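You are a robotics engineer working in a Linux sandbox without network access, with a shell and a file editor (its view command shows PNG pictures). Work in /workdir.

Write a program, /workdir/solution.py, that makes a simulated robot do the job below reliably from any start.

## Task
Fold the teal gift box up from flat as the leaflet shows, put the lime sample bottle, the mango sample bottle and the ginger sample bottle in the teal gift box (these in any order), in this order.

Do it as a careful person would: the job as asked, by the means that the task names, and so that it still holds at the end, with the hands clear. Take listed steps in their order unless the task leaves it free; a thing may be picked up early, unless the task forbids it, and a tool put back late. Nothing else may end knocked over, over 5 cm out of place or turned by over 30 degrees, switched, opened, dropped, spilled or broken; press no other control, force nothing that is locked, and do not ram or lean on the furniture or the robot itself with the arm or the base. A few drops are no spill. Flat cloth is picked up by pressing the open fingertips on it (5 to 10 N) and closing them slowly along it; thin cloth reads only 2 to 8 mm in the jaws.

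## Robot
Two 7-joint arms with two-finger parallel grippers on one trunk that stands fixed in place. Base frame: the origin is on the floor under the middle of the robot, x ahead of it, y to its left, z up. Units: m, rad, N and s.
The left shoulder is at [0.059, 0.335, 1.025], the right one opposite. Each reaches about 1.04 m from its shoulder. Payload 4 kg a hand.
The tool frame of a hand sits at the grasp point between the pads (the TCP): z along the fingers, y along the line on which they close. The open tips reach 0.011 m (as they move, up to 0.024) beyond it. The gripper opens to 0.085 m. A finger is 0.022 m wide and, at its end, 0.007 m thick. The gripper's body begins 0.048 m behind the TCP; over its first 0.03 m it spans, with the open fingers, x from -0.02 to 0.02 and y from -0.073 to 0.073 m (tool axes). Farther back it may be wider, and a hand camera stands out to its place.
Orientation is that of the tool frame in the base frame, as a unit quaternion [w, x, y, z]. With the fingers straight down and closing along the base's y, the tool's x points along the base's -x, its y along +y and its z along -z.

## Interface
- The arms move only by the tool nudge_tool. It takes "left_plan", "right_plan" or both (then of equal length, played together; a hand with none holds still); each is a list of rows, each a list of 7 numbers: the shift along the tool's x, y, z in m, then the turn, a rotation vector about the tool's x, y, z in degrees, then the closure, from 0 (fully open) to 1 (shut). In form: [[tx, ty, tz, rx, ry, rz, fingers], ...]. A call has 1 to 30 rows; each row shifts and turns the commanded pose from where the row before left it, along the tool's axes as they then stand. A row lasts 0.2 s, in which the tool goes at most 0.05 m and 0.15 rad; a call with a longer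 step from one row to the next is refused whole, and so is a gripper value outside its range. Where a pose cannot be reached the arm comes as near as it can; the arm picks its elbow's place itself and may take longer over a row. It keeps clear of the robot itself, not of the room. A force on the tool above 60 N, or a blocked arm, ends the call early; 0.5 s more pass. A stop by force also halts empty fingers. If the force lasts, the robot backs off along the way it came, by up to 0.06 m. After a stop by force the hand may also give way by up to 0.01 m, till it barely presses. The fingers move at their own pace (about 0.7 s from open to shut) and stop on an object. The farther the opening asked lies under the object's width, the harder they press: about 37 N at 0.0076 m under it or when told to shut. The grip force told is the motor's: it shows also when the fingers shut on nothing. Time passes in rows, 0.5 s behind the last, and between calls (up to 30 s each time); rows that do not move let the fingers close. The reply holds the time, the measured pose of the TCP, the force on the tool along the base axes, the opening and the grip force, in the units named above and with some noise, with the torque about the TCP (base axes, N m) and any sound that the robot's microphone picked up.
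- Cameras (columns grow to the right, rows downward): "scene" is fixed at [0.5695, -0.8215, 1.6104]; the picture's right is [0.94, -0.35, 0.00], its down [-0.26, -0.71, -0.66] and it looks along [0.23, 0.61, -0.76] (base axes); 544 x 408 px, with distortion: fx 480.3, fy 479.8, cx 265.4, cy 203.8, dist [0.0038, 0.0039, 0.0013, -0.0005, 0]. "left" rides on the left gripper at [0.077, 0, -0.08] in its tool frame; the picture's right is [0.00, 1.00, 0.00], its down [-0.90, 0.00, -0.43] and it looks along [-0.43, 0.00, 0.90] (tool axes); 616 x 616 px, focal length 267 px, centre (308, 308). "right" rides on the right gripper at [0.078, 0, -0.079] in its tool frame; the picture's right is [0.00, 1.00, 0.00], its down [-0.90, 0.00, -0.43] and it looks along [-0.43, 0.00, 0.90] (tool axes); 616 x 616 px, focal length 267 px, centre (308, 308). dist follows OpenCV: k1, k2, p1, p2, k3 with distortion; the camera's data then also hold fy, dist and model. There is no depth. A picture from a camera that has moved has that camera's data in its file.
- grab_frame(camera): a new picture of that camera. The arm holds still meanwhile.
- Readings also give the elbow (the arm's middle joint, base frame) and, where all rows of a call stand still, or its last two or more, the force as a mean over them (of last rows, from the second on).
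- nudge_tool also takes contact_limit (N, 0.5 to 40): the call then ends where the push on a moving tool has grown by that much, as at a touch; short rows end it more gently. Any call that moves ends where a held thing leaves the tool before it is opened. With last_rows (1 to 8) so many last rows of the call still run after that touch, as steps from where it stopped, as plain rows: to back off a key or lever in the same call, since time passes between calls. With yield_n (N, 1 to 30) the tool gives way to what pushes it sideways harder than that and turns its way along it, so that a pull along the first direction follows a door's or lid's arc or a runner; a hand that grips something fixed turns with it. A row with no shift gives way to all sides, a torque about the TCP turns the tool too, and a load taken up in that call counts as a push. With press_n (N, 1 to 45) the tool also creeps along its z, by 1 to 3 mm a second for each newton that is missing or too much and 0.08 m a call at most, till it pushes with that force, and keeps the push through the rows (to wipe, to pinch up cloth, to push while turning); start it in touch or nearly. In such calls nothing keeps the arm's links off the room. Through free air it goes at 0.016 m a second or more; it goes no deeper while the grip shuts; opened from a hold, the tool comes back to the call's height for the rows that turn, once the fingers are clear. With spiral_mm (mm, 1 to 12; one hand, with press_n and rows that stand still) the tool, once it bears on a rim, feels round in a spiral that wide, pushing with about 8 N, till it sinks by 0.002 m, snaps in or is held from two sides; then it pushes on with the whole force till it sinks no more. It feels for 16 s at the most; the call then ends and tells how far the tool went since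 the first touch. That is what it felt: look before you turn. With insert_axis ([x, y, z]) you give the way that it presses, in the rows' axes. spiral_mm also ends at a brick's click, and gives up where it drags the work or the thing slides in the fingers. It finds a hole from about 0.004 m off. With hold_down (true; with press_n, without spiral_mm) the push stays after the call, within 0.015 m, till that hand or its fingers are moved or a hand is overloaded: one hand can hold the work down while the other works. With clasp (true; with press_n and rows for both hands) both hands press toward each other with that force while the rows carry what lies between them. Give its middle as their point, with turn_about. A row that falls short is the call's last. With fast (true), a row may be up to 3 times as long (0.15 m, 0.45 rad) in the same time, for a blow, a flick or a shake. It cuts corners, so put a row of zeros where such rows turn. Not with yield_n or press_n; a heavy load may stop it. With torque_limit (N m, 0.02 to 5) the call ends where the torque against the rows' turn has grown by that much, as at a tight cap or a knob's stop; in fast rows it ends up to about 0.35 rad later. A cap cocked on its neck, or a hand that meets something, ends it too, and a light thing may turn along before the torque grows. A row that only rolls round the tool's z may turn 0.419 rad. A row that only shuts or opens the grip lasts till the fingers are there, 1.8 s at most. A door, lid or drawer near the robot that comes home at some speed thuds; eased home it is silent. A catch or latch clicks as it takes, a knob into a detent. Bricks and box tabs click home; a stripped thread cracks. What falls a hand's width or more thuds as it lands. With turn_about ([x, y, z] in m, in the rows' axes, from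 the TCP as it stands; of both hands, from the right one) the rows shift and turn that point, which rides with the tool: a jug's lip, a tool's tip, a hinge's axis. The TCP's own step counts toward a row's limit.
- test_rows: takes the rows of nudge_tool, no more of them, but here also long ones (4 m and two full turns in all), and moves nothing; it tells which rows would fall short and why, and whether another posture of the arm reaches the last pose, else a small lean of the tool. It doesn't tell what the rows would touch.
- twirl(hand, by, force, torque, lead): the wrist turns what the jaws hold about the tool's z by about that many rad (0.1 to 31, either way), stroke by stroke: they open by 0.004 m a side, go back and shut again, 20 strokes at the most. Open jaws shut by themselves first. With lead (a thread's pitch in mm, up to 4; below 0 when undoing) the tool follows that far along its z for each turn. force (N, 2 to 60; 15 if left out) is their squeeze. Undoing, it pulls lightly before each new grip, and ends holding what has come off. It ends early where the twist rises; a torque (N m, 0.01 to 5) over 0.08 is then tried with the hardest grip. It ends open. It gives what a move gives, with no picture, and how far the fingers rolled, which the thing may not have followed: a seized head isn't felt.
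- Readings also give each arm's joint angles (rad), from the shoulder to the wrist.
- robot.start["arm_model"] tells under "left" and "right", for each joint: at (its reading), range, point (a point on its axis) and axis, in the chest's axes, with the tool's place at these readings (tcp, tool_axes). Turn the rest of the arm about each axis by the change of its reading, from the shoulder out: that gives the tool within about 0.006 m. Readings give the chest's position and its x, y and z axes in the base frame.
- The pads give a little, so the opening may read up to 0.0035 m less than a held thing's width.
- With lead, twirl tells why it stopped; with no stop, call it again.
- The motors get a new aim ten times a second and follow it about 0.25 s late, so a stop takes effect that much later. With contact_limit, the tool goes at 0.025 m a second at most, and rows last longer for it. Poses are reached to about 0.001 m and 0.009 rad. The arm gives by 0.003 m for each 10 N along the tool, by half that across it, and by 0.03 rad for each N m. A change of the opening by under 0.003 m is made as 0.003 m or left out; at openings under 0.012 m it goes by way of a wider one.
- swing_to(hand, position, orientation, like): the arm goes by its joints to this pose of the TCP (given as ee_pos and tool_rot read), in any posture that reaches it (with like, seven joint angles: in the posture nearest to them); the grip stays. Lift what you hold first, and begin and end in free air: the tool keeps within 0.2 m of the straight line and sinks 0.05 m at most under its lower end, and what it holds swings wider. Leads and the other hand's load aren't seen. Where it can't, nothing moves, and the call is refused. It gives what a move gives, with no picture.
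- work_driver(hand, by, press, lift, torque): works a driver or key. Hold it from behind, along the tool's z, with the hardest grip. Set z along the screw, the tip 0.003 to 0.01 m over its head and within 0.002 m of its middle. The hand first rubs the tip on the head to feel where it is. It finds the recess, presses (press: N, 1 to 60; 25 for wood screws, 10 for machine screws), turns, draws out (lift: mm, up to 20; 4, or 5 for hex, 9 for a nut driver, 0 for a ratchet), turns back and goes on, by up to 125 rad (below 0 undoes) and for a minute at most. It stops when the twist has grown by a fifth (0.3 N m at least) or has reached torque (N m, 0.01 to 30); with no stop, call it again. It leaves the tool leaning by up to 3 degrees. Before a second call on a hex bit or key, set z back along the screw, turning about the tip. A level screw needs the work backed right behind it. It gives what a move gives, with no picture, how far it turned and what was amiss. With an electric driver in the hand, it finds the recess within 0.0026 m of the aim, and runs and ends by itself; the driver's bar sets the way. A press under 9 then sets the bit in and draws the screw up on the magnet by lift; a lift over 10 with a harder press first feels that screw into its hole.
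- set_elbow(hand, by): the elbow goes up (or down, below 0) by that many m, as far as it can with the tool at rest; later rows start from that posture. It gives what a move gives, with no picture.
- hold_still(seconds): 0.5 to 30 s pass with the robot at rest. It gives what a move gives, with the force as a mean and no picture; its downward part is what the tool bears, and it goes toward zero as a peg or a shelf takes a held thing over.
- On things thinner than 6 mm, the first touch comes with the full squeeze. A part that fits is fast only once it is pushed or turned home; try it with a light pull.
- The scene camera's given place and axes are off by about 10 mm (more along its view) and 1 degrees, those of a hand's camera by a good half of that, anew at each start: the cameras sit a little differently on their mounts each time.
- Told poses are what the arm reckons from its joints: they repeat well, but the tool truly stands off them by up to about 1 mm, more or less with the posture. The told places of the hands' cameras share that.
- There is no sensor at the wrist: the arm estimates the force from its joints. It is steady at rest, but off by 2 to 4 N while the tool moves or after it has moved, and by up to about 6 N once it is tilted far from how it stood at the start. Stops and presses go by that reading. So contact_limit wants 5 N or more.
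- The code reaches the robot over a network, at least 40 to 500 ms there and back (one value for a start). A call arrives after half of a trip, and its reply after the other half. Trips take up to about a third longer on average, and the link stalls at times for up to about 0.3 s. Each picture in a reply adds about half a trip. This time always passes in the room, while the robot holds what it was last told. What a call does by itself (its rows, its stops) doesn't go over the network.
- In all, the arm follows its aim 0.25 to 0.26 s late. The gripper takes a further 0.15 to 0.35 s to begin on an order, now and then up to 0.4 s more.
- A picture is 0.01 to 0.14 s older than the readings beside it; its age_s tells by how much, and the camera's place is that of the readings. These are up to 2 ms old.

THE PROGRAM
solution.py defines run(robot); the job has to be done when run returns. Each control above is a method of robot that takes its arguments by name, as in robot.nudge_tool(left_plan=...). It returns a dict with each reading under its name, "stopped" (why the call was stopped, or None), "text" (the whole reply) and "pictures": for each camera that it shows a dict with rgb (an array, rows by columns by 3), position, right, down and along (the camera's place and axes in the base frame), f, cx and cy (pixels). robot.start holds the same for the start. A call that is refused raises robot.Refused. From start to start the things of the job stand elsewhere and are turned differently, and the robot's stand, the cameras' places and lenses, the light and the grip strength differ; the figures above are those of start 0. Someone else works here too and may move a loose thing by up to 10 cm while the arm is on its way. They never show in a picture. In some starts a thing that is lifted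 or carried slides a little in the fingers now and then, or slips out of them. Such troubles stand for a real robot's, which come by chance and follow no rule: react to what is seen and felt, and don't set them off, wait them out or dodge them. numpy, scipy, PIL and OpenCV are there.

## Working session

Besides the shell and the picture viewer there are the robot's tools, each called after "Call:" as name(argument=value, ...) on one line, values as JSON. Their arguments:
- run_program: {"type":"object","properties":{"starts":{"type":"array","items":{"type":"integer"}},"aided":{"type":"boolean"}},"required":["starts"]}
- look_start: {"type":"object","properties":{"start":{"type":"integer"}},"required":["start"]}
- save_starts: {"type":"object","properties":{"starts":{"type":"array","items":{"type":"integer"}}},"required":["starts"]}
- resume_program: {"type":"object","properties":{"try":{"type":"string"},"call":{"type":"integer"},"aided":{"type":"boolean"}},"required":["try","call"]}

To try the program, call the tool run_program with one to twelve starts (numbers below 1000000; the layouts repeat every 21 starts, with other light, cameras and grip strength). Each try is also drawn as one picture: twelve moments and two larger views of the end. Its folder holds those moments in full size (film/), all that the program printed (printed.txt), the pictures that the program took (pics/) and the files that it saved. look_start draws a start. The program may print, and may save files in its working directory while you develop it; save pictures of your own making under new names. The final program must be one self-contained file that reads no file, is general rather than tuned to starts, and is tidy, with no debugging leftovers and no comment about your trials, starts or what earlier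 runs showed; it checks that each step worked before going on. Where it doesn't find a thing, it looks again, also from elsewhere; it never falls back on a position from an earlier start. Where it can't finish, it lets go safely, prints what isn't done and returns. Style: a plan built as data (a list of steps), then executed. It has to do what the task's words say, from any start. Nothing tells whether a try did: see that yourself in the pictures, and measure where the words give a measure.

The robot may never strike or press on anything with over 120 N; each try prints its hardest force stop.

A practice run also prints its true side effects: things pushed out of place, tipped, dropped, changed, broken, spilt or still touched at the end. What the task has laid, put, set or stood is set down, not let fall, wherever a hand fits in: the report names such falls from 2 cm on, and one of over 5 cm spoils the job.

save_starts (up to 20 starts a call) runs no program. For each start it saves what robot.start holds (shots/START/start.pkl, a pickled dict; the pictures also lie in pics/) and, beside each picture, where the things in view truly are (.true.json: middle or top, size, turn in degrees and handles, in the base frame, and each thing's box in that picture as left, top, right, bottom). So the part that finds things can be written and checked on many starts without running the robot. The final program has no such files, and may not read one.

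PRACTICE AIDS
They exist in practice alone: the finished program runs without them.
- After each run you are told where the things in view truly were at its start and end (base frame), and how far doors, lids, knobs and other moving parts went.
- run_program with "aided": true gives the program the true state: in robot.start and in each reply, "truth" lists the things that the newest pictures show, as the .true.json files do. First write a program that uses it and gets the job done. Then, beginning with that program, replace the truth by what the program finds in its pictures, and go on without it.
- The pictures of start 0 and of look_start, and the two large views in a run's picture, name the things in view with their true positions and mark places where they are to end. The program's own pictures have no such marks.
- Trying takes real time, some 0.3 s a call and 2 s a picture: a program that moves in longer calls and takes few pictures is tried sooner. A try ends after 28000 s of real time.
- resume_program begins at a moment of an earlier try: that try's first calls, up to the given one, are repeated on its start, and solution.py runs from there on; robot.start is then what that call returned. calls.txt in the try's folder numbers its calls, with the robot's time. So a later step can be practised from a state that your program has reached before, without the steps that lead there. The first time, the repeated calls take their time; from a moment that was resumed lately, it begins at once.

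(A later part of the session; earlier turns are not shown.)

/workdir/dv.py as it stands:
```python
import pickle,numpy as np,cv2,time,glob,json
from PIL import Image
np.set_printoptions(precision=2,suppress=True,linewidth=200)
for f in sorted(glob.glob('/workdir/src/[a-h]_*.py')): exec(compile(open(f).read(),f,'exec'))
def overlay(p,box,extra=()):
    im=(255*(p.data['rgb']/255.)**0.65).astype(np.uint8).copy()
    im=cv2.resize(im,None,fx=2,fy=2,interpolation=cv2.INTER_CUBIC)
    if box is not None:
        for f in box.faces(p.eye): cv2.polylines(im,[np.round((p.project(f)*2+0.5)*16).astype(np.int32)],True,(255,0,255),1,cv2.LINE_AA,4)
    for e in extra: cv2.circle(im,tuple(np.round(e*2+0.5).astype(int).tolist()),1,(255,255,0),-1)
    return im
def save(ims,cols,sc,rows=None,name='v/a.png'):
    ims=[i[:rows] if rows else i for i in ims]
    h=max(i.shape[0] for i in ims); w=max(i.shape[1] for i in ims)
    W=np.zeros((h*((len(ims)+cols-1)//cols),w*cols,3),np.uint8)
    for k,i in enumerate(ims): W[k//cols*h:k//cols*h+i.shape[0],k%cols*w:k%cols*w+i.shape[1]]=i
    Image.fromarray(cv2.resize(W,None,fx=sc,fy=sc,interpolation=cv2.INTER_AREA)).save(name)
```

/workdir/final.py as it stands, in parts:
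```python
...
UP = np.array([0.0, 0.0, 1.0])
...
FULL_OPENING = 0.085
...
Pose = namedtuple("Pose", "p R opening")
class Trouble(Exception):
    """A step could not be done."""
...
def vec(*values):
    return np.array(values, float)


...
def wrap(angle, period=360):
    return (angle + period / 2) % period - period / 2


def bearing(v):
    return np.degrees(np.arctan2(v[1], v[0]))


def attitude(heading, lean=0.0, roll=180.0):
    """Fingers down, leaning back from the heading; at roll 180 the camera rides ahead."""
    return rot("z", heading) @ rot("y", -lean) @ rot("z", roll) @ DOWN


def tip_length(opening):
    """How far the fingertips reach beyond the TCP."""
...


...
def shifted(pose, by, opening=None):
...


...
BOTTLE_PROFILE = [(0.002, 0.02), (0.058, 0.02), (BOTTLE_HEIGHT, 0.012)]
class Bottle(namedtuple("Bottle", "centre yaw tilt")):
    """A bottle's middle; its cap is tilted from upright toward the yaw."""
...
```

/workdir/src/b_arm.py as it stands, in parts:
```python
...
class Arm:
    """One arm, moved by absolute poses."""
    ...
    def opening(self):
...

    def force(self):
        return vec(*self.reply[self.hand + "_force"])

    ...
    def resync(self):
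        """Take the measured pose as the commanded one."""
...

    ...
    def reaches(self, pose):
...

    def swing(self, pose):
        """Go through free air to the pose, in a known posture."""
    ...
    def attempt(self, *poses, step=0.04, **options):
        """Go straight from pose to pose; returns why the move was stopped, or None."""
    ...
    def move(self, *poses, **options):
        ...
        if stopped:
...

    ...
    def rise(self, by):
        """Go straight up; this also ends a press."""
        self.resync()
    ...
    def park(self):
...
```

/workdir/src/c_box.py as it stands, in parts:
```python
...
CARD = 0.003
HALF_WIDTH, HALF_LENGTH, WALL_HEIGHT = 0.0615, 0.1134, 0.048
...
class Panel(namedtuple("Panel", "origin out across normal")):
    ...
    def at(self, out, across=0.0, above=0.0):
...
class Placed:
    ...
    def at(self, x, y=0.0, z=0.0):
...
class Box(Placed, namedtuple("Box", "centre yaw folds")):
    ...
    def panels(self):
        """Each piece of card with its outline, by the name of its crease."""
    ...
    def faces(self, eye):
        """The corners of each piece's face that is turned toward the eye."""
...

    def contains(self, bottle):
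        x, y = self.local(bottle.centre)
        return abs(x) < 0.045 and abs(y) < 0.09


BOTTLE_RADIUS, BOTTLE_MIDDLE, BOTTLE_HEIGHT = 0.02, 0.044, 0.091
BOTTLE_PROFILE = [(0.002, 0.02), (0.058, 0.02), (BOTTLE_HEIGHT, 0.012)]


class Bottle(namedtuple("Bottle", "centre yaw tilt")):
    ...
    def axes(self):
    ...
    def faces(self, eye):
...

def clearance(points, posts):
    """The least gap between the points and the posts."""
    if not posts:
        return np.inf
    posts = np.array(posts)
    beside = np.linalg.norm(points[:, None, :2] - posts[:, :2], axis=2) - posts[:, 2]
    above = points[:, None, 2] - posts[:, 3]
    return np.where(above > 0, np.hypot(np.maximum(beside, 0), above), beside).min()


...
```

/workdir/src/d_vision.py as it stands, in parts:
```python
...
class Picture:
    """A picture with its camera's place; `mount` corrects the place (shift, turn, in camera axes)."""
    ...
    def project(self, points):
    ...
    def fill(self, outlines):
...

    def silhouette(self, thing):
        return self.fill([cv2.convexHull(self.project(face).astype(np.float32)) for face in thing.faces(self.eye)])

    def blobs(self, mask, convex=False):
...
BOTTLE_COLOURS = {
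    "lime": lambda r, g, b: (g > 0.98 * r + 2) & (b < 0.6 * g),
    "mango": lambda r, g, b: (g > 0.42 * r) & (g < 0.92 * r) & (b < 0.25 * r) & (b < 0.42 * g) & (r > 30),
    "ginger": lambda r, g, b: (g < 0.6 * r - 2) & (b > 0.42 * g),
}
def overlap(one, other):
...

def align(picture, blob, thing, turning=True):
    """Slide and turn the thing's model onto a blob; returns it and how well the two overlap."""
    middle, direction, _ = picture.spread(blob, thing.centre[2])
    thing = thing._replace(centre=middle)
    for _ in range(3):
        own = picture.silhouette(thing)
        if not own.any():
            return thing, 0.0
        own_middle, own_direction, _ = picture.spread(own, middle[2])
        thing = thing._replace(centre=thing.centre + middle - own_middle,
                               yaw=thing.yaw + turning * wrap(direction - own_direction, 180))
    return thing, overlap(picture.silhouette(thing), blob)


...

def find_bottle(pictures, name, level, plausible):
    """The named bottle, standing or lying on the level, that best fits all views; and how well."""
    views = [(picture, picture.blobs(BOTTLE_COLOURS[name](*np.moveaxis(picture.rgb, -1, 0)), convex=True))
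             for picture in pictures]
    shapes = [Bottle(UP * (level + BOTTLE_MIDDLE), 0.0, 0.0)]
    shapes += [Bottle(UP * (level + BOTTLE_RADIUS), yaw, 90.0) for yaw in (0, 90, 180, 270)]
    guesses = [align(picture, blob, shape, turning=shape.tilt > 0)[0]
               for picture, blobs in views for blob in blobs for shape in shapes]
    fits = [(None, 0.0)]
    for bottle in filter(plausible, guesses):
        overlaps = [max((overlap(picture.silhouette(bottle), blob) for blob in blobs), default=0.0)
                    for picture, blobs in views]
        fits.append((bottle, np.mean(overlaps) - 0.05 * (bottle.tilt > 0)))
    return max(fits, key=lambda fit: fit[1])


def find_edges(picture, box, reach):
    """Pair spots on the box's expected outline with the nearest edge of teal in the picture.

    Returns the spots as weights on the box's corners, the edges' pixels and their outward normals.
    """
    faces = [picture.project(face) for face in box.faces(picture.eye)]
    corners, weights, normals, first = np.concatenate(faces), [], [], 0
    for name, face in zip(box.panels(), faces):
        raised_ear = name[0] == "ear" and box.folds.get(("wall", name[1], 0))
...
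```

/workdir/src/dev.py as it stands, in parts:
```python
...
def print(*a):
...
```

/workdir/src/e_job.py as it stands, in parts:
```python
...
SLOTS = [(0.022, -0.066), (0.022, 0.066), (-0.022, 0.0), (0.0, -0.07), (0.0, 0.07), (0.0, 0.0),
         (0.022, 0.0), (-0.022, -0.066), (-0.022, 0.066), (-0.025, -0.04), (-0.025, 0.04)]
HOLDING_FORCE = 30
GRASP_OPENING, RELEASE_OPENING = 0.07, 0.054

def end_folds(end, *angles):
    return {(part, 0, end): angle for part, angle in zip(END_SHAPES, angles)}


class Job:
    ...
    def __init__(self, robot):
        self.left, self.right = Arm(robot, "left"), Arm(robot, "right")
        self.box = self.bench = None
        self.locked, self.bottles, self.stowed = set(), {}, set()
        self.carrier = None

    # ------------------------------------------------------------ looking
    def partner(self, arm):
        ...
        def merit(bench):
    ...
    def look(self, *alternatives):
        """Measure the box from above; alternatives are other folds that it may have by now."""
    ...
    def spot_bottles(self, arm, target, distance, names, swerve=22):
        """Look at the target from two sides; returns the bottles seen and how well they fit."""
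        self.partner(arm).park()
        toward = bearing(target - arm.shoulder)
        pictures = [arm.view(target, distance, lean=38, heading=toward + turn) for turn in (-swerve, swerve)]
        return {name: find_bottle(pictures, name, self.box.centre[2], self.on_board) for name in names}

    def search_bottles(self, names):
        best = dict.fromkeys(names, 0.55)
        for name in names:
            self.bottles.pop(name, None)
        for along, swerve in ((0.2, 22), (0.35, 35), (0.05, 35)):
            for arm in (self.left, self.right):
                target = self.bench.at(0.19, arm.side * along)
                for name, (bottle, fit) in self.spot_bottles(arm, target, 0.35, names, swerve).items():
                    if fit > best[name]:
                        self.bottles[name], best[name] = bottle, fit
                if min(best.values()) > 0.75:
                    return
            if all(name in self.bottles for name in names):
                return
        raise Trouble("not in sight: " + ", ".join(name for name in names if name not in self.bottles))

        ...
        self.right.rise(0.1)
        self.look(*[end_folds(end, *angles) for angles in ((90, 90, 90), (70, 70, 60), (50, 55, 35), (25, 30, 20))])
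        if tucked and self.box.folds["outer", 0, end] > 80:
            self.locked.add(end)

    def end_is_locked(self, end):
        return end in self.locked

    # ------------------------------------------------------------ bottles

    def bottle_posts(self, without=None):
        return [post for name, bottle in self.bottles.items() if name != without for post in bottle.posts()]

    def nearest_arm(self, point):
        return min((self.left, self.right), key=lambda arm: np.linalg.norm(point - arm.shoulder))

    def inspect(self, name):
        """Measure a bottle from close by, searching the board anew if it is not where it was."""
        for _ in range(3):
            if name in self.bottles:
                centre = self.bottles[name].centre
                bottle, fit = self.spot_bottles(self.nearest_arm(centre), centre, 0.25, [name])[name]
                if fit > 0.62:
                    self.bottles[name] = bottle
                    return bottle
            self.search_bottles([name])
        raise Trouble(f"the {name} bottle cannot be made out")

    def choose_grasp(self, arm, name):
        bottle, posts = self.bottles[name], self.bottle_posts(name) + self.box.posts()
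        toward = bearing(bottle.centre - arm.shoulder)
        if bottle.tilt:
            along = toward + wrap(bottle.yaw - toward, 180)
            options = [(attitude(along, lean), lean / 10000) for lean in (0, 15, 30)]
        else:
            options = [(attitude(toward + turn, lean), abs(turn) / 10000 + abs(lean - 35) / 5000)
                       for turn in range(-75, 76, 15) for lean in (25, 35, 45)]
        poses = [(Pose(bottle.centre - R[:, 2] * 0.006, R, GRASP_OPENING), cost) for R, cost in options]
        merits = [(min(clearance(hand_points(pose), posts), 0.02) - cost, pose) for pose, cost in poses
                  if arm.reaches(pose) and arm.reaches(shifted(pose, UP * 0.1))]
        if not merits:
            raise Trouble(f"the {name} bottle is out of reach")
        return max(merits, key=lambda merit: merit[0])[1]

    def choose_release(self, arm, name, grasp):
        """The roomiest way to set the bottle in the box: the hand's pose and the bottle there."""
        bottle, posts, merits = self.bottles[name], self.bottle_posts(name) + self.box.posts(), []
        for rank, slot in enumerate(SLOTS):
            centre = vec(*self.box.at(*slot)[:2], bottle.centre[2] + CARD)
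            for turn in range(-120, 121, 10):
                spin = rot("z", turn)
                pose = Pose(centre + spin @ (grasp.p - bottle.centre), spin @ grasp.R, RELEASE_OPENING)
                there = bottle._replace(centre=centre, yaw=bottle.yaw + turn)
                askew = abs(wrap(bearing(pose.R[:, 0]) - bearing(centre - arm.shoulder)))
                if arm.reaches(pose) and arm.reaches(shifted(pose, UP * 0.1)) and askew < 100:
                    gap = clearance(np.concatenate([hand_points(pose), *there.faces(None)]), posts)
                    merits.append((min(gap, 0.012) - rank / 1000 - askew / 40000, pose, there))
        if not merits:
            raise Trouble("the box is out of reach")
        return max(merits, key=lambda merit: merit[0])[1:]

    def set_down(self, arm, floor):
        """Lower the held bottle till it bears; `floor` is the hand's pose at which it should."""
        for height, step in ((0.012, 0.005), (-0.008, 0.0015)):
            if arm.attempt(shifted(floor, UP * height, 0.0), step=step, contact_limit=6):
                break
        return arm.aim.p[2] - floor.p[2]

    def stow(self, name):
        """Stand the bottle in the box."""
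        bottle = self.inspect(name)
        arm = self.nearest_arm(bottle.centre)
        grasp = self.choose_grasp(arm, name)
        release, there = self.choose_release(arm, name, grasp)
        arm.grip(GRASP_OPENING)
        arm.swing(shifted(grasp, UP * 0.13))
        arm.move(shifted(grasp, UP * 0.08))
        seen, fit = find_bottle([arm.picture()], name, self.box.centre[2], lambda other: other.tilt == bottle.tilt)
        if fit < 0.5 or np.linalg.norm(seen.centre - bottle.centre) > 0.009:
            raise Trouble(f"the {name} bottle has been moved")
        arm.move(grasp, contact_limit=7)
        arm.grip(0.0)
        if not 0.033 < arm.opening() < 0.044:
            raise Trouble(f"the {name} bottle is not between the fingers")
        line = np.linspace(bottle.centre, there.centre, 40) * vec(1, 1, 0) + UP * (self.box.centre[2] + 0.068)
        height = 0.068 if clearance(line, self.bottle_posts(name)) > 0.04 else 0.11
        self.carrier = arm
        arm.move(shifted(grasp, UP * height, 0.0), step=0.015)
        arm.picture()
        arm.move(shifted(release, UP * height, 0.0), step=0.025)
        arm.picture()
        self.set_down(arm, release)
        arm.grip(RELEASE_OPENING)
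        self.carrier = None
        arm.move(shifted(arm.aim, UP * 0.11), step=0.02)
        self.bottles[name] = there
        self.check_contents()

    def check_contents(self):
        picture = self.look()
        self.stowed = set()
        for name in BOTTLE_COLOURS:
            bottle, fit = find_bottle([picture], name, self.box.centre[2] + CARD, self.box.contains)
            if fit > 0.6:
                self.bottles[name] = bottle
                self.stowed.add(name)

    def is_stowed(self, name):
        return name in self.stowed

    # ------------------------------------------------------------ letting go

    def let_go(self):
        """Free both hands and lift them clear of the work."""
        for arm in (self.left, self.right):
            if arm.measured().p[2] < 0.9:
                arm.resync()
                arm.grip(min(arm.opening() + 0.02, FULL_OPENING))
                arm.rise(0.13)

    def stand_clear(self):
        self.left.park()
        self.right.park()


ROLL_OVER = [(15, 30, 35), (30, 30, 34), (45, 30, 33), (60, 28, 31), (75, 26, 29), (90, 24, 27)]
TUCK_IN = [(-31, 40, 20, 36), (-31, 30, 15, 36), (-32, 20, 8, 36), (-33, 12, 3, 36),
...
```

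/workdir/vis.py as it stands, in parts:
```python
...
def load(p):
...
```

View /workdir/v/a.png

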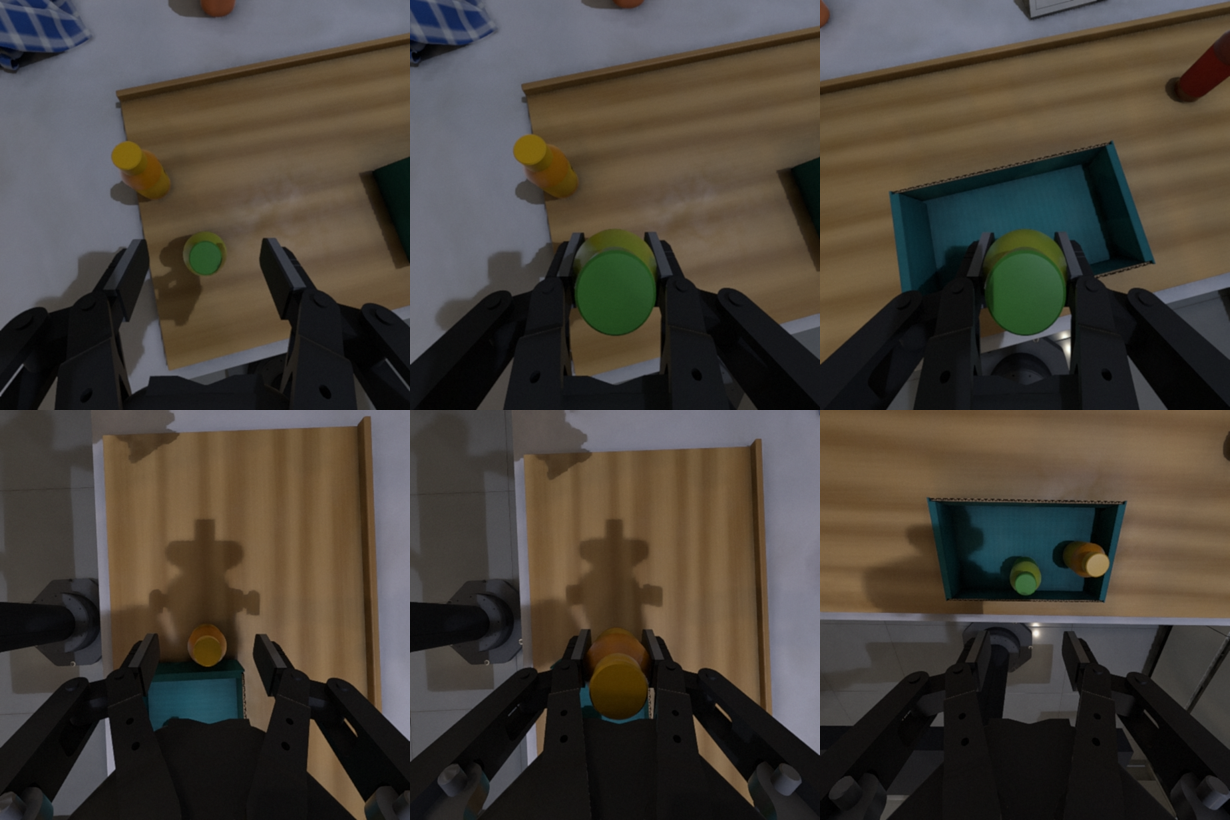

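```bash
cd /workdir && python3 - <<'E'
import pickle
s=pickle.load(open('shots/0/start.pkl','rb'))
m=s['arm_model']
print(m.keys())
for h in('left','right'): print(h,m[h]['range'])
E
ls runs/028_start0; sed -n 1,60p runs/023_start0/log.txt | cut -c1-150
```

```text
dict_keys(['left', 'right'])
left [[-3.05433, 3.05433], [-2.19911, 2.19911], [-3.05433, 3.05433], [0.03491, 2.53073], [-3.05433, 3.05433], [-2.04204, 2.04204], [-3.05433, 3.05433]]
right [[-3.05433, 3.05433], [-2.19911, 2.19911], [-3.05433, 3.05433], [0.03491, 2.53073], [-3.05433, 3.05433], [-2.04204, 2.04204], [-3.05433, 3.05433]]
calls.txt
film
film.png
log.txt
pics
printed.txt
shots.pkl
solution.py
states.pkl
== find the blank, the board's edge and the bottles
[1] 8 sight_blank:621 sw R(438,-315,995) F(1,2,-1) w85.1 q(0.0 0.2 -0.0 1.8 0.0 1.1 -0.0)  | (675,-165,723,y0,t0) l(672,194,768,t0) m(768,238,768,t0) 
[2] 17 sight_blank:623 sw L(504,23,981) F(0,0,1) w85.1 q(0.6 0.3 -0.0 2.0 -0.0 0.3 0.0)  | 
[3] pic left sight_blank:623 | 
[4] 23 survey:633 sw L(615,-66,960) F(-1,1,2) w85.1 q(0.6 0.7 -0.0 1.3 -0.0 0.8 1.7)  | 
[5] pic left survey:633 | 
[6] 35 survey:633 sw L(571,-121,961) F(-0,1,0) w85.1 q(0.7 0.7 0.0 1.3 0.0 0.8 -1.6)  | 
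[7] pic left survey:633 | 
[8] 41 survey:633 sw L(551,-60,891) F(1,-1,0) w85.1 q(0.6 0.6 -0.0 1.8 0.1 0.1 -0.1)  | 
[9] pic left survey:633 | 
   .. cal [ 675.3 -164.1  721.5] -0.35 739 0.982
[10] 46 survey:632 sw L(438,315,995) F(0,-0,-1) w85.1 q(0.1 0.2 0.1 1.8 -0.0 1.1 -0.0)  | 
[11] 52 survey:633 sw R(606,-144,951) F(-0,0,-1) w85.1 q(0.3 0.5 0.0 1.5 -0.0 0.9 -1.6)  | 
[12] pic right survey:633 | 
[13] 63 survey:633 sw R(626,-217,951) F(-1,-0,1) w85.1 q(0.2 0.5 -0.0 1.5 -0.0 0.9 1.7)  | 
[14] pic right survey:633 | 
[15] 70 survey:633 sw R(536,-202,890) F(0,-0,-0) w85.1 q(0.2 0.4 -0.0 2.1 -0.1 0.1 0.1)  | 
[16] pic right survey:633 | 
[17] 75 survey:633 sw R(634,-176,919) F(-0,1,-2) w85.1 q(0.3 0.8 -0.0 1.1 0.0 1.3 0.0)  | 
[18] pic right survey:633 | 
   .. cal [ 674.6 -165.2  721.4] 0.19 1002 0.975
[19] 79 spot_bottles:678 sw R(438,-315,995) F(1,2,-2) w85.1 q(0.1 0.2 0.0 1.8 -0.0 1.1 -0.0)  | 
[20] 83 spot_bottles:680 sw L(606,173,911) F(-1,2,-0) w85.1 q(-0.4 0.6 -0.6 1.9 -0.4 0.2 1.1)  | 
[21] pic left spot_bottles:680 | 
[22] 91 spot_bottles:680 sw L(548,41,911) F(3,1,1) w85.1 q(1.2 0.6 0.7 1.9 0.3 0.2 -1.0)  | 
[23] pic left spot_bottles:680 | 
   .. lime [674. 194. 765.] 0.0 0.91
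   .. mango [769. 237. 765.] 0.0 0.88
[24] 96 spot_bottles:678 sw L(440,316,995) F(1,-1,1) w85.1 q(0.1 0.2 0.0 1.8 -0.0 1.1 -0.0)  | 
[25] 101 spot_bottles:680 sw R(566,-285,911) F(-0,2,0) w85.1 q(0.9 0.5 0.7 2.1 0.7 0.2 -1.4)  | 
[26] pic right spot_bottles:680 | 
[27] 110 spot_bottles:680 sw R(561,-428,911) F(0,2,-1) w85.1 q(-1.0 0.6 -0.8 2.1 -0.4 0.2 1.2)  | 
[28] pic right spot_bottles:680 | 
   .. ginger [ 793. -437.  765.] 0.0 0.91
[29] 116 look:664 sw R(632,-165,919) F(0,-0,-0) w85.1 q(0.3 0.8 -0.0 1.1 -0.0 1.3 -0.3)  | 
[30] pic right look:664 | 
   .. box [ 674.5 -165.1  721.5] 0.2 fit 0.988 
== draw the blank to the board's edge
[31] 118 press_down:705 sw R(655,-166,840) F(0,2,0) w85.1 q(0.3 0.9 0.0 1.1 0.0 1.1 -0.3)  | 
[32] 120 press_down:706 nu R(655,-165,801) F(0,1,-3) w85.1 right joints allow a turn about the tool's z of: [3.316, -3.84] | 
[33] 124 press_down:707 nu R(655,-165,741) F(1,-1,0) w85.1 right joints allow a turn about the tool's z of: [3.316, -3.84] | 
[34] 126 press_down:708 nu R(656,-165,735) F(-4,-0,14) w85.6 right joints allow a turn about the tool's z of: [3.316, -3.84] | (676,-165,723,y0,t0) rT
[35] 129 drag_blank:731 nu R(611,-164,732) F(6,1,15) w88.1 right joints allow a turn about the tool's z of: [3.491, -4.014] | (632,-164,723,y0,t0)
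[36] 130 drag_blank:732 nu R(603,-165,762) F(0,1,-1) w85.1 right joints allow a turn about the tool's z of: [3.491, -4.014] stopped in row 3 (right ha
[37] 133 look:664 sw R(579,-165,919) F(-0,0,-1) w85.1 q(0.3 0.7 0.0 1.3 0.0 1.1 -0.3)  | 
[38] pic right look:664 | 
   .. box [ 630.6 -164.2  721.5] 0.7 fit 0.988 
[39] 135 press_down:705 sw R(611,-164,840) F(-2,3,1) w85.1 q(0.3 0.8 0.0 1.3 -0.0 1.0 -0.3)  | 
[40] 136 press_down:706 nu R(611,-165,801) F(-1,-0,0) w85.1 right joints allow a turn about the tool's z of: [3.316, -4.014] | 
[41] 140 press_down:707 nu R(611,-164,740) F(2,1,2) w85.1 right joints allow a turn about the tool's z of: [3.491, -4.014] | 
[42] 142 press_down:708 nu R(611,-164,736) F(-5,0,15) w85.6 right joints allow a turn about the tool's z of: [3.491, -4.014] | 
[43] 143 drag_blank:731 nu R(608,-164,735) F(4,-0,15) w85.6 right joints allow a turn about the tool's z of: [3.491, -4.014] | (628,-165,723,y0,t0)
[44] 145 drag_blank:732 nu R(603,-165,825) F(0,2,0) w85.1 right joints allow a turn about the tool's z of: [3.316, -4.014] | 
[45] 147 look:664 sw R(580,-165,920) F(-1,2,0) w85.1 q(0.3 0.7 0.0 1.3 -0.0 1.2 -0.3)  | 
[46] pic right look:664 | 
   .. box [ 628.1 -164.5  721.5] 0.4 fit 0.988 
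[47] 149 press_down:705 sw R(608,-165,840) F(-1,2,0) w85.1 q(0.3 0.8 0.0 1.3 -0.0 1.0 -0.3)  | 
[48] 151 press_down:706 nu R(608,-165,800) F(1,0,-2) w85.1 right joints allow a turn about the tool's z of: [3.316, -4.014] | 
[49] 154 press_down:707 nu R(608,-165,740) F(-1,2,1) w85.1 right joints allow a turn about the tool's z of: [3.491, -4.014] | 
[50] 156 press_down:708 nu R(609,-165,736) F(-5,-2,14) w85.6 right joints allow a turn about the tool's z of: [3.491, -4.014] | 
```

```bash
cd /workdir && cat > t5.py <<'E'
exec(open('dv.py').read())
S={n:(c,p,t) for n,c,p,t in pickle.load(open('runs/028_start0/shots.pkl','rb'))}
st=pickle.load(open('runs/028_start0/states.pkl','rb'))[-1][2]
M=dict(zip(('left','right'),st['mounts']))
for r in (0.012,0.013,0.014,0.015):
  BOTTLE_PROFILE[2]=(0.091,r)
  out=[]
  for n,name in ((206,'lime'),(208,'lime'),(225,'lime'),(241,'mango'),(243,'mango'),(247,'mango'),(262,'mango'),(229,'lime'),(231,'lime'),(251,'mango'),(266,'mango'),(268,'mango')):
    c,p,t=S[n]; P=Picture(p,M[c]); tr=np.array(t[name+' sample bottle']['centre'])-UP*0.0025
    blobs=P.blobs(BOTTLE_COLOURS[name](*np.moveaxis(P.rgb,-1,0)),convex=True)
    sc=[max(overlap(P.silhouette(Bottle(tr-UP*d/1000,0,0)),b) for b in blobs) for d in range(-10,31)]
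    out.append(f'{np.argmax(sc)-10}:{max(sc):.2f}/{sc[10]:.2f}')
  print(r,*out)
E
python3 t5.py
```

```text
0.012 -1:0.93/0.92 -3:0.92/0.90 4:0.82/0.82 1:0.90/0.89 0:0.89/0.89 21:0.85/0.75 4:0.86/0.85 -2:0.95/0.91 -2:0.93/0.90 1:0.91/0.90 0:0.95/0.95 1:0.95/0.94
0.013 0:0.93/0.93 -1:0.92/0.91 7:0.82/0.82 1:0.89/0.87 2:0.88/0.86 21:0.85/0.75 7:0.88/0.84 0:0.96/0.96 0:0.93/0.93 3:0.92/0.86 3:0.96/0.91 4:0.95/0.90
0.014 1:0.91/0.90 1:0.91/0.90 7:0.84/0.80 3:0.88/0.85 2:0.86/0.84 21:0.85/0.74 13:0.89/0.81 3:0.96/0.91 3:0.94/0.90 6:0.93/0.80 4:0.94/0.86 6:0.94/0.85
0.015 3:0.89/0.87 2:0.89/0.88 14:0.85/0.77 4:0.86/0.82 4:0.85/0.81 20:0.87/0.71 13:0.89/0.78 5:0.96/0.85 5:0.94/0.85 8:0.93/0.73 7:0.93/0.81 7:0.93/0.80
```

```bash
cd /workdir && python3 - <<'E'
s=open('src/c_box.py').read()
s=s.replace("(BOTTLE_HEIGHT, 0.012)]","(BOTTLE_HEIGHT, 0.0125)]")
s=s.replace('''    def contains(self, bottle):
        x, y = self.local(bottle.centre)
        return abs(x) < 0.045 and abs(y) < 0.09
''','''    def contains(self, bottle):
        x, y = self.local(bottle.centre)
        return abs(x) < HALF_WIDTH - 0.01 and abs(y) < HALF_LENGTH - 0.015

    def screens(self, eye, point):
        """The faces that may hide the point from the eye."""
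        return [face for (panel, _), face in zip(self.panels().values(), self.faces(eye))
                if ((eye - panel.origin) @ panel.normal) * ((point - panel.origin) @ panel.normal) < 0]
''')
a=s.index("def clearance(")
s=s[:a].rstrip()+'''

    def toward(self, other, share):
        return Bottle(self.centre + share * (other.centre - self.centre),
                      self.yaw + share * wrap(other.yaw - self.yaw), self.tilt + share * (other.tilt - self.tilt))

    def hand(self, grip, opening=0.0):
        """The pose of a hand on the bottle; the grip is the hand's attitude in the bottle's axes."""
        R = self.axes @ grip
        return Pose(self.centre - R[:, 2] * 0.009, R, opening)


def clearance(points, posts):
    """The least gap between the points and the posts."""
    if not len(posts):
        return np.inf
    posts = np.asarray(posts)
    beside = np.linalg.norm(points[:, None, :2] - posts[:, :2], axis=2) - posts[:, 2]
    above = points[:, None, 2] - posts[:, 3]
    return np.where(above > 0, np.hypot(np.maximum(beside, 0), above), beside).min()


def hand_points(pose):
    """Points on the outside of the fingers, the knuckles, the gripper's body and its camera."""
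    tip, finger, knuckle = tip_length(pose.opening), pose.opening / 2 + 0.0115, pose.opening * 0.53 + 0.028
    sections = [(0.011, finger, tip), (0.011, finger, tip - 0.025), (0.016, knuckle, tip - 0.046),
                (0.02, knuckle, tip - 0.066), (0.02, 0.06, -0.08), (0.053, 0.045, -0.08), (0.053, 0.045, -0.12)]
    local = [(i * x, j * y, z) for x, y, z in sections for i in (-1, 0, 1) for j in (-1, -0.5, 0, 0.5, 1)]
    local += [(x, y, z) for x, z in ((0.06, -0.075), (0.1, -0.065), (0.115, -0.1)) for y in (-0.045, 0, 0.045)]
    return pose.p + np.array(local) @ pose.R.T
'''
open('src/c_box.py','w').write(s)

s=open('src/d_vision.py').read()
s=s.replace('''    def silhouette(self, thing):
        return self.fill([cv2.convexHull(self.project(face).astype(np.float32)) for face in thing.faces(self.eye)])
''','''    def shade(self, faces):
        return self.fill([cv2.convexHull(self.project(face).astype(np.float32)) for face in faces])

    def silhouette(self, thing, screen=None):
        """Where the thing shows in the picture, less what the screen (a box) hides of it."""
        mask = self.shade(thing.faces(self.eye))
        return mask & ~self.shade(screen.screens(self.eye, thing.centre)) if screen else mask
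''')
s=s.replace("def align(picture, blob, thing, turning=True):","def align(picture, blob, thing, turning=True, screen=None):")
s=s.replace("        own = picture.silhouette(thing)\n","        own = picture.silhouette(thing, screen)\n")
s=s.replace("    return thing, overlap(picture.silhouette(thing), blob)\n","    return thing, overlap(picture.silhouette(thing, screen), blob)\n")
a=s.index("def find_bottle("); b=s.index("def find_edges(")
s=s[:a]+'''def bottle_blobs(picture, name):
    return picture.blobs(BOTTLE_COLOURS[name](*np.moveaxis(picture.rgb, -1, 0)), convex=True)


def match(picture, blobs, bottle, box=None):
    outline = picture.silhouette(bottle, box)
    return max((overlap(outline, blob) for blob in blobs), default=0.0)


def find_bottle(pictures, name, box, plausible):
    """The named bottle, standing or lying in or beside the box, that best fits all views; and how well."""
    views = [(picture, bottle_blobs(picture, name)) for picture in pictures]
    shapes = [Bottle(box.at(0, 0, BOTTLE_MIDDLE), 0.0, 0.0)]
    shapes += [Bottle(box.at(0, 0, BOTTLE_RADIUS), yaw, 90.0) for yaw in (0, 90, 180, 270)]
    guesses = [align(picture, blob, shape, shape.tilt > 0, box)[0]
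               for picture, blobs in views for blob in blobs for shape in shapes]
    fits = [(bottle, np.mean([match(*view, bottle, box) for view in views]) - 0.05 * (bottle.tilt > 0))
            for bottle in filter(plausible, guesses)]
    return max(fits, key=lambda fit: fit[1], default=(None, 0.0))


def slide_in_fingers(picture, name, bottle):
    """How far a held bottle has sunk from where it should hang."""
    blobs = bottle_blobs(picture, name)
    return max(np.arange(0, 0.031, 0.002),
               key=lambda drop: match(picture, blobs, bottle._replace(centre=bottle.centre - UP * drop)))


'''+s[b:]
open('src/d_vision.py','w').write(s)

s=open('src/e_job.py').read()
a=s.index("    # ------------------------------------------------------------ bottles"); b=s.index("ROLL_OVER = ")
s=s[:a]+'''    # ------------------------------------------------------------ bottles

    def bottle_posts(self, without=None):
        return [post for name, bottle in self.bottles.items() if name != without for post in bottle.posts()]

    def inspect(self, name):
        """Measure a bottle from close by, searching the board anew if it is not where it was."""
        for _ in range(3):
            centre = self.bottles[name].centre
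            arm = min(self.arms, key=lambda arm: np.linalg.norm(centre - arm.shoulder))
            bottle, fit = self.spot_bottles(arm, centre, 0.25, [name])[name]
            if fit > 0.62:
                self.bottles[name] = bottle
                if np.linalg.norm(bottle.centre - centre) < 0.06:
                    return bottle
            else:
                self.search_bottles([name])
        raise Trouble(f"the {name} bottle cannot be made out")

    def best_stand(self, arm, grip, places, posts, opening):
        """Of the (bottle, cost) places, the one and its turn that leave the hand most room; with its merit."""
        rated = []
        for place, cost in places:
            toward = bearing(place.centre - arm.shoulder)
            for turn in [None] if place.tilt else range(-120, 121, 10):
                bottle = place if place.tilt else place._replace(yaw=toward + turn)
                pose = bottle.hand(grip, opening)
                if arm.reaches(pose) and arm.reaches(shifted(pose, UP * 0.12)):
                    hand = hand_points(pose)
                    gap = clearance(np.concatenate([hand, *bottle.faces(None)]), posts)
                    if hand[:, 2].min() > self.box.centre[2] + 0.002:
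                        rated.append((min(gap, opening / 5) - cost - abs(turn or 0) / 25000, bottle))
        return max(rated, key=lambda rating: rating[0], default=(-np.inf, None))

    def plan_transfer(self, name):
        """The roomiest way to stand the bottle in the box or, if it lies, at least beside the box."""
        bottle, posts, ways = self.bottles[name], np.array(self.bottle_posts(name) + self.box.posts()), []
        places = [(Bottle(self.box.at(*slot, CARD + BOTTLE_MIDDLE), 0.0, 0.0), rank / 500)
                  for rank, slot in enumerate(SLOTS)]
        if bottle.tilt:
            spots = [self.box.at(*spot, BOTTLE_MIDDLE) for spot in SPARE_SPOTS]
            places = [(Bottle(spot, 0.0, 0.0), np.linalg.norm(spot - bottle.centre) / 50) for spot in spots]
        for arm in self.arms:
            for lean, roll in LYING_GRIPS if bottle.tilt else STANDING_GRIPS:
                grip = attitude(0, lean, roll)
                taking, start = self.best_stand(arm, grip, [(bottle, 0.0)], posts, GRASP_OPENING)
                leaving, end = self.best_stand(arm, grip, places if start else [], posts, RELEASE_OPENING)
                if end and all(arm.reaches(shifted(start.toward(end, share).hand(grip), UP * 0.06))
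                               for share in np.linspace(0, 1, 13)):
                    cost = abs(lean - 35) / 10000 + np.linalg.norm(bottle.centre - arm.shoulder) / 50
                    ways.append((taking + leaving - cost, Transfer(arm, grip, start, end)))
        return max(ways, key=lambda way: way[0], default=(0, None))[1]

    def carry_route(self, name, way):
        """The bottle's stations as two legs: close over the board, then over what is in the way."""
        posts = self.bottle_posts(name) + self.box.posts()
        stations = [way.start.toward(way.end, share) for share in np.linspace(0, 1, 25)]

        def height(bottle):
            load = np.concatenate([hand_points(bottle.hand(way.grip, 0.04)), *bottle.faces(None)])
            return next((up for up in CARRY_HEIGHTS if clearance(load + UP * up, posts) > 0.01
                         and load[:, 2].min() + up > self.box.centre[2] + 0.008), CARRY_HEIGHTS[-1])

        heights = [height(bottle) for bottle in stations]
        climb = max(next((k - 2 for k, up in enumerate(heights) if up > CARRY_HEIGHTS[0]), 24), 0)
        return ([bottle._replace(centre=bottle.centre + UP * CARRY_HEIGHTS[0]) for bottle in stations[:climb + 1]],
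                [bottle._replace(centre=bottle.centre + UP * max(heights)) for bottle in stations[climb:]])

    def take_bottle(self, name, way):
        arm, grasp = way.arm, way.start.hand(way.grip, GRASP_OPENING)
        self.partner(arm).park()
        arm.swing(shifted(grasp, UP * 0.13))
        arm.move(*[shifted(grasp, UP * 0.08)] * 3)
        seen, fit = find_bottle([arm.picture()], name, self.box, lambda bottle: bottle.tilt == way.start.tilt)
        if fit < 0.4 or np.linalg.norm(seen.centre - way.start.centre) > 0.009:
            raise Trouble(f"the {name} bottle is no longer where it was")
        arm.move(grasp, contact_limit=7)
        arm.grip(0.0)
        if not arm.holds_bottle():
            raise Trouble(f"the {name} bottle is not between the fingers")

    def set_down(self, arm, pose):
        """Lower the held bottle till it bears, as it should at the pose; returns whether it did so there."""
        for height, step in ((0.01, 0.005), (-0.008, 0.0015)):
            if arm.attempt(shifted(pose, UP * height), step=step, contact_limit=6):
                break
        return arm.holds_bottle() and arm.aim.p[2] - pose.p[2] < 0.025

    def transfer(self, name, way):
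        arm = way.arm
        low, high = self.carry_route(name, way)
        self.take_bottle(name, way)
        try:
            arm.move(*[bottle.hand(way.grip) for bottle in low[::4] + low[-1:] + high[:1]], step=0.02)
            slid = UP * slide_in_fingers(arm.picture(), name, high[0])
            route = [shifted(bottle.hand(way.grip), slid) for bottle in high[::3] + high[-1:]]
            arm.move(*route, step=0.02)
            if not self.set_down(arm, shifted(way.end.hand(way.grip), slid)):
                if arm.holds_bottle():
                    arm.move(*route[::-1], step=0.02)
                raise Trouble(f"the {name} bottle could not be set down in its place")
        finally:
            self.bottles[name] = way.end._replace(centre=vec(*arm.aim.p[:2], way.end.centre[2]))
        arm.grip(RELEASE_OPENING)
        arm.move(shifted(arm.aim, UP * 0.11), step=0.02)
        self.bottles[name] = way.end

    def stow(self, count):
        """Stand the nearest loose bottle in the box; one that has fallen in is set down anew."""
        name = min((name for name in self.bottles if name not in self.stowed),
                   key=lambda name: np.linalg.norm(self.bottles[name].centre - self.box.centre))
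        for _ in range(2):
            inside = self.box.contains(self.inspect(name))
            way = None if inside and name in self.set_in and not self.bottles[name].tilt else self.plan_transfer(name)
            if way:
                self.set_in.discard(name)
                self.transfer(name, way)
            elif not inside:
                raise Trouble(f"the {name} bottle is out of reach")
            if self.box.contains(self.bottles[name]):
                self.set_in.add(name)
                self.stowed.add(name)
                return

    def measure_contents(self, count):
        picture = self.look()
        for name in sorted(self.stowed):
            bottle, fit = find_bottle([picture], name, self.box, self.box.contains)
            if fit < 0.4 or bottle.tilt != self.bottles[name].tilt:
                self.stowed.remove(name)

    def holds(self, count):
        return len(self.stowed) >= count

    # ------------------------------------------------------------ letting go

    def let_go(self):
        """Set down any bottle, free both hands and lift them clear of the work."""
        for arm in self.arms:
            arm.resync()
            if arm.holds_bottle():
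                arm.attempt(shifted(arm.aim, UP * (self.box.centre[2] + 0.02 - arm.aim.p[2])),
                            step=0.003, contact_limit=6)
            if arm.aim.p[2] < self.box.centre[2] + 0.13:
                arm.grip(min(arm.opening() + 0.016, FULL_OPENING))
                arm.rise(0.13)

    def stand_clear(self):
        for arm in self.arms:
            arm.park()


'''+s[b:]
a=s.index("SLOTS = "); b=s.index("HOLDING_FORCE")
s=s[:a]+'''SLOTS = [(0.024, -0.053), (0.024, 0.053), (-0.024, 0.0), (0.0, -0.068), (0.0, 0.068), (0.0, 0.0),
         (0.024, 0.0), (-0.024, -0.053), (-0.024, 0.053)]
SPARE_SPOTS = [(0.14, -0.1), (0.14, 0.0), (0.14, 0.1), (0.0, -0.2), (0.0, 0.2), (0.09, -0.21), (0.09, 0.21)]
STANDING_GRIPS = [(25, 180), (35, 180), (45, 180)]
LYING_GRIPS = [(35, 0), (45, 0), (55, 0), (55, 180), (65, 180), (75, 180)]
CARRY_HEIGHTS = (0.012, 0.063, 0.11)
'''+s[b:]
s=s.replace('''def end_folds(''','''Transfer = namedtuple("Transfer", "arm grip start end")


def end_folds(''')
s=s.replace('''        self.left, self.right = Arm(robot, "left"), Arm(robot, "right")
''','''        self.arms = self.left, self.right = Arm(robot, "left"), Arm(robot, "right")
''')
s=s.replace('''        self.locked, self.bottles, self.stowed = set(), {}, set()
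        self.carrier = None
''','''        self.guesses, self.bottles = [], {}
        self.tucked, self.set_in, self.stowed = set(), set(), set()
''')
s=s.replace("find_bottle(pictures, name, self.box.centre[2], self.on_board)","find_bottle(pictures, name, self.box, self.on_board)")
s=s.replace('''        best = dict.fromkeys(names, 0.55)
        for name in names:
            self.bottles.pop(name, None)
''','''        best = dict.fromkeys(names, 0.55)
''')
s=s.replace('''            if all(name in self.bottles for name in names):
                return
        raise Trouble("not in sight: " + ", ".join(name for name in names if name not in self.bottles))''','''            if min(best.values()) > 0.55:
                return
        raise Trouble("not in sight: " + ", ".join(name for name in names if best[name] <= 0.55))''')
open('src/e_job.py','w').write(s)
s=open('src/b_arm.py').read()
s=s.replace('''    def force(self):''','''    def holds_bottle(self):
        return self.aim.opening == 0 and 0.02 < self.opening() < 0.045

    def force(self):''')
open('src/b_arm.py','w').write(s)
E
grep -n "self.look\|self.locked" src/e_job.py
```

```text
66:        self.look()
147:        self.look()
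212:        self.look(*[{name: angle, ("ear", side, -1): -angle / 3, ("ear", side, 1): -angle / 3}
243:        picture = self.look({("ear", -1, end): 90, ("ear", 1, end): 90})
314:        self.look(*[end_folds(end, *angles) for angles in ((90, 90, 90), (70, 70, 60), (50, 55, 35), (25, 30, 20))])
316:            self.locked.add(end)
319:        return end in self.locked
446:        picture = self.look()
```

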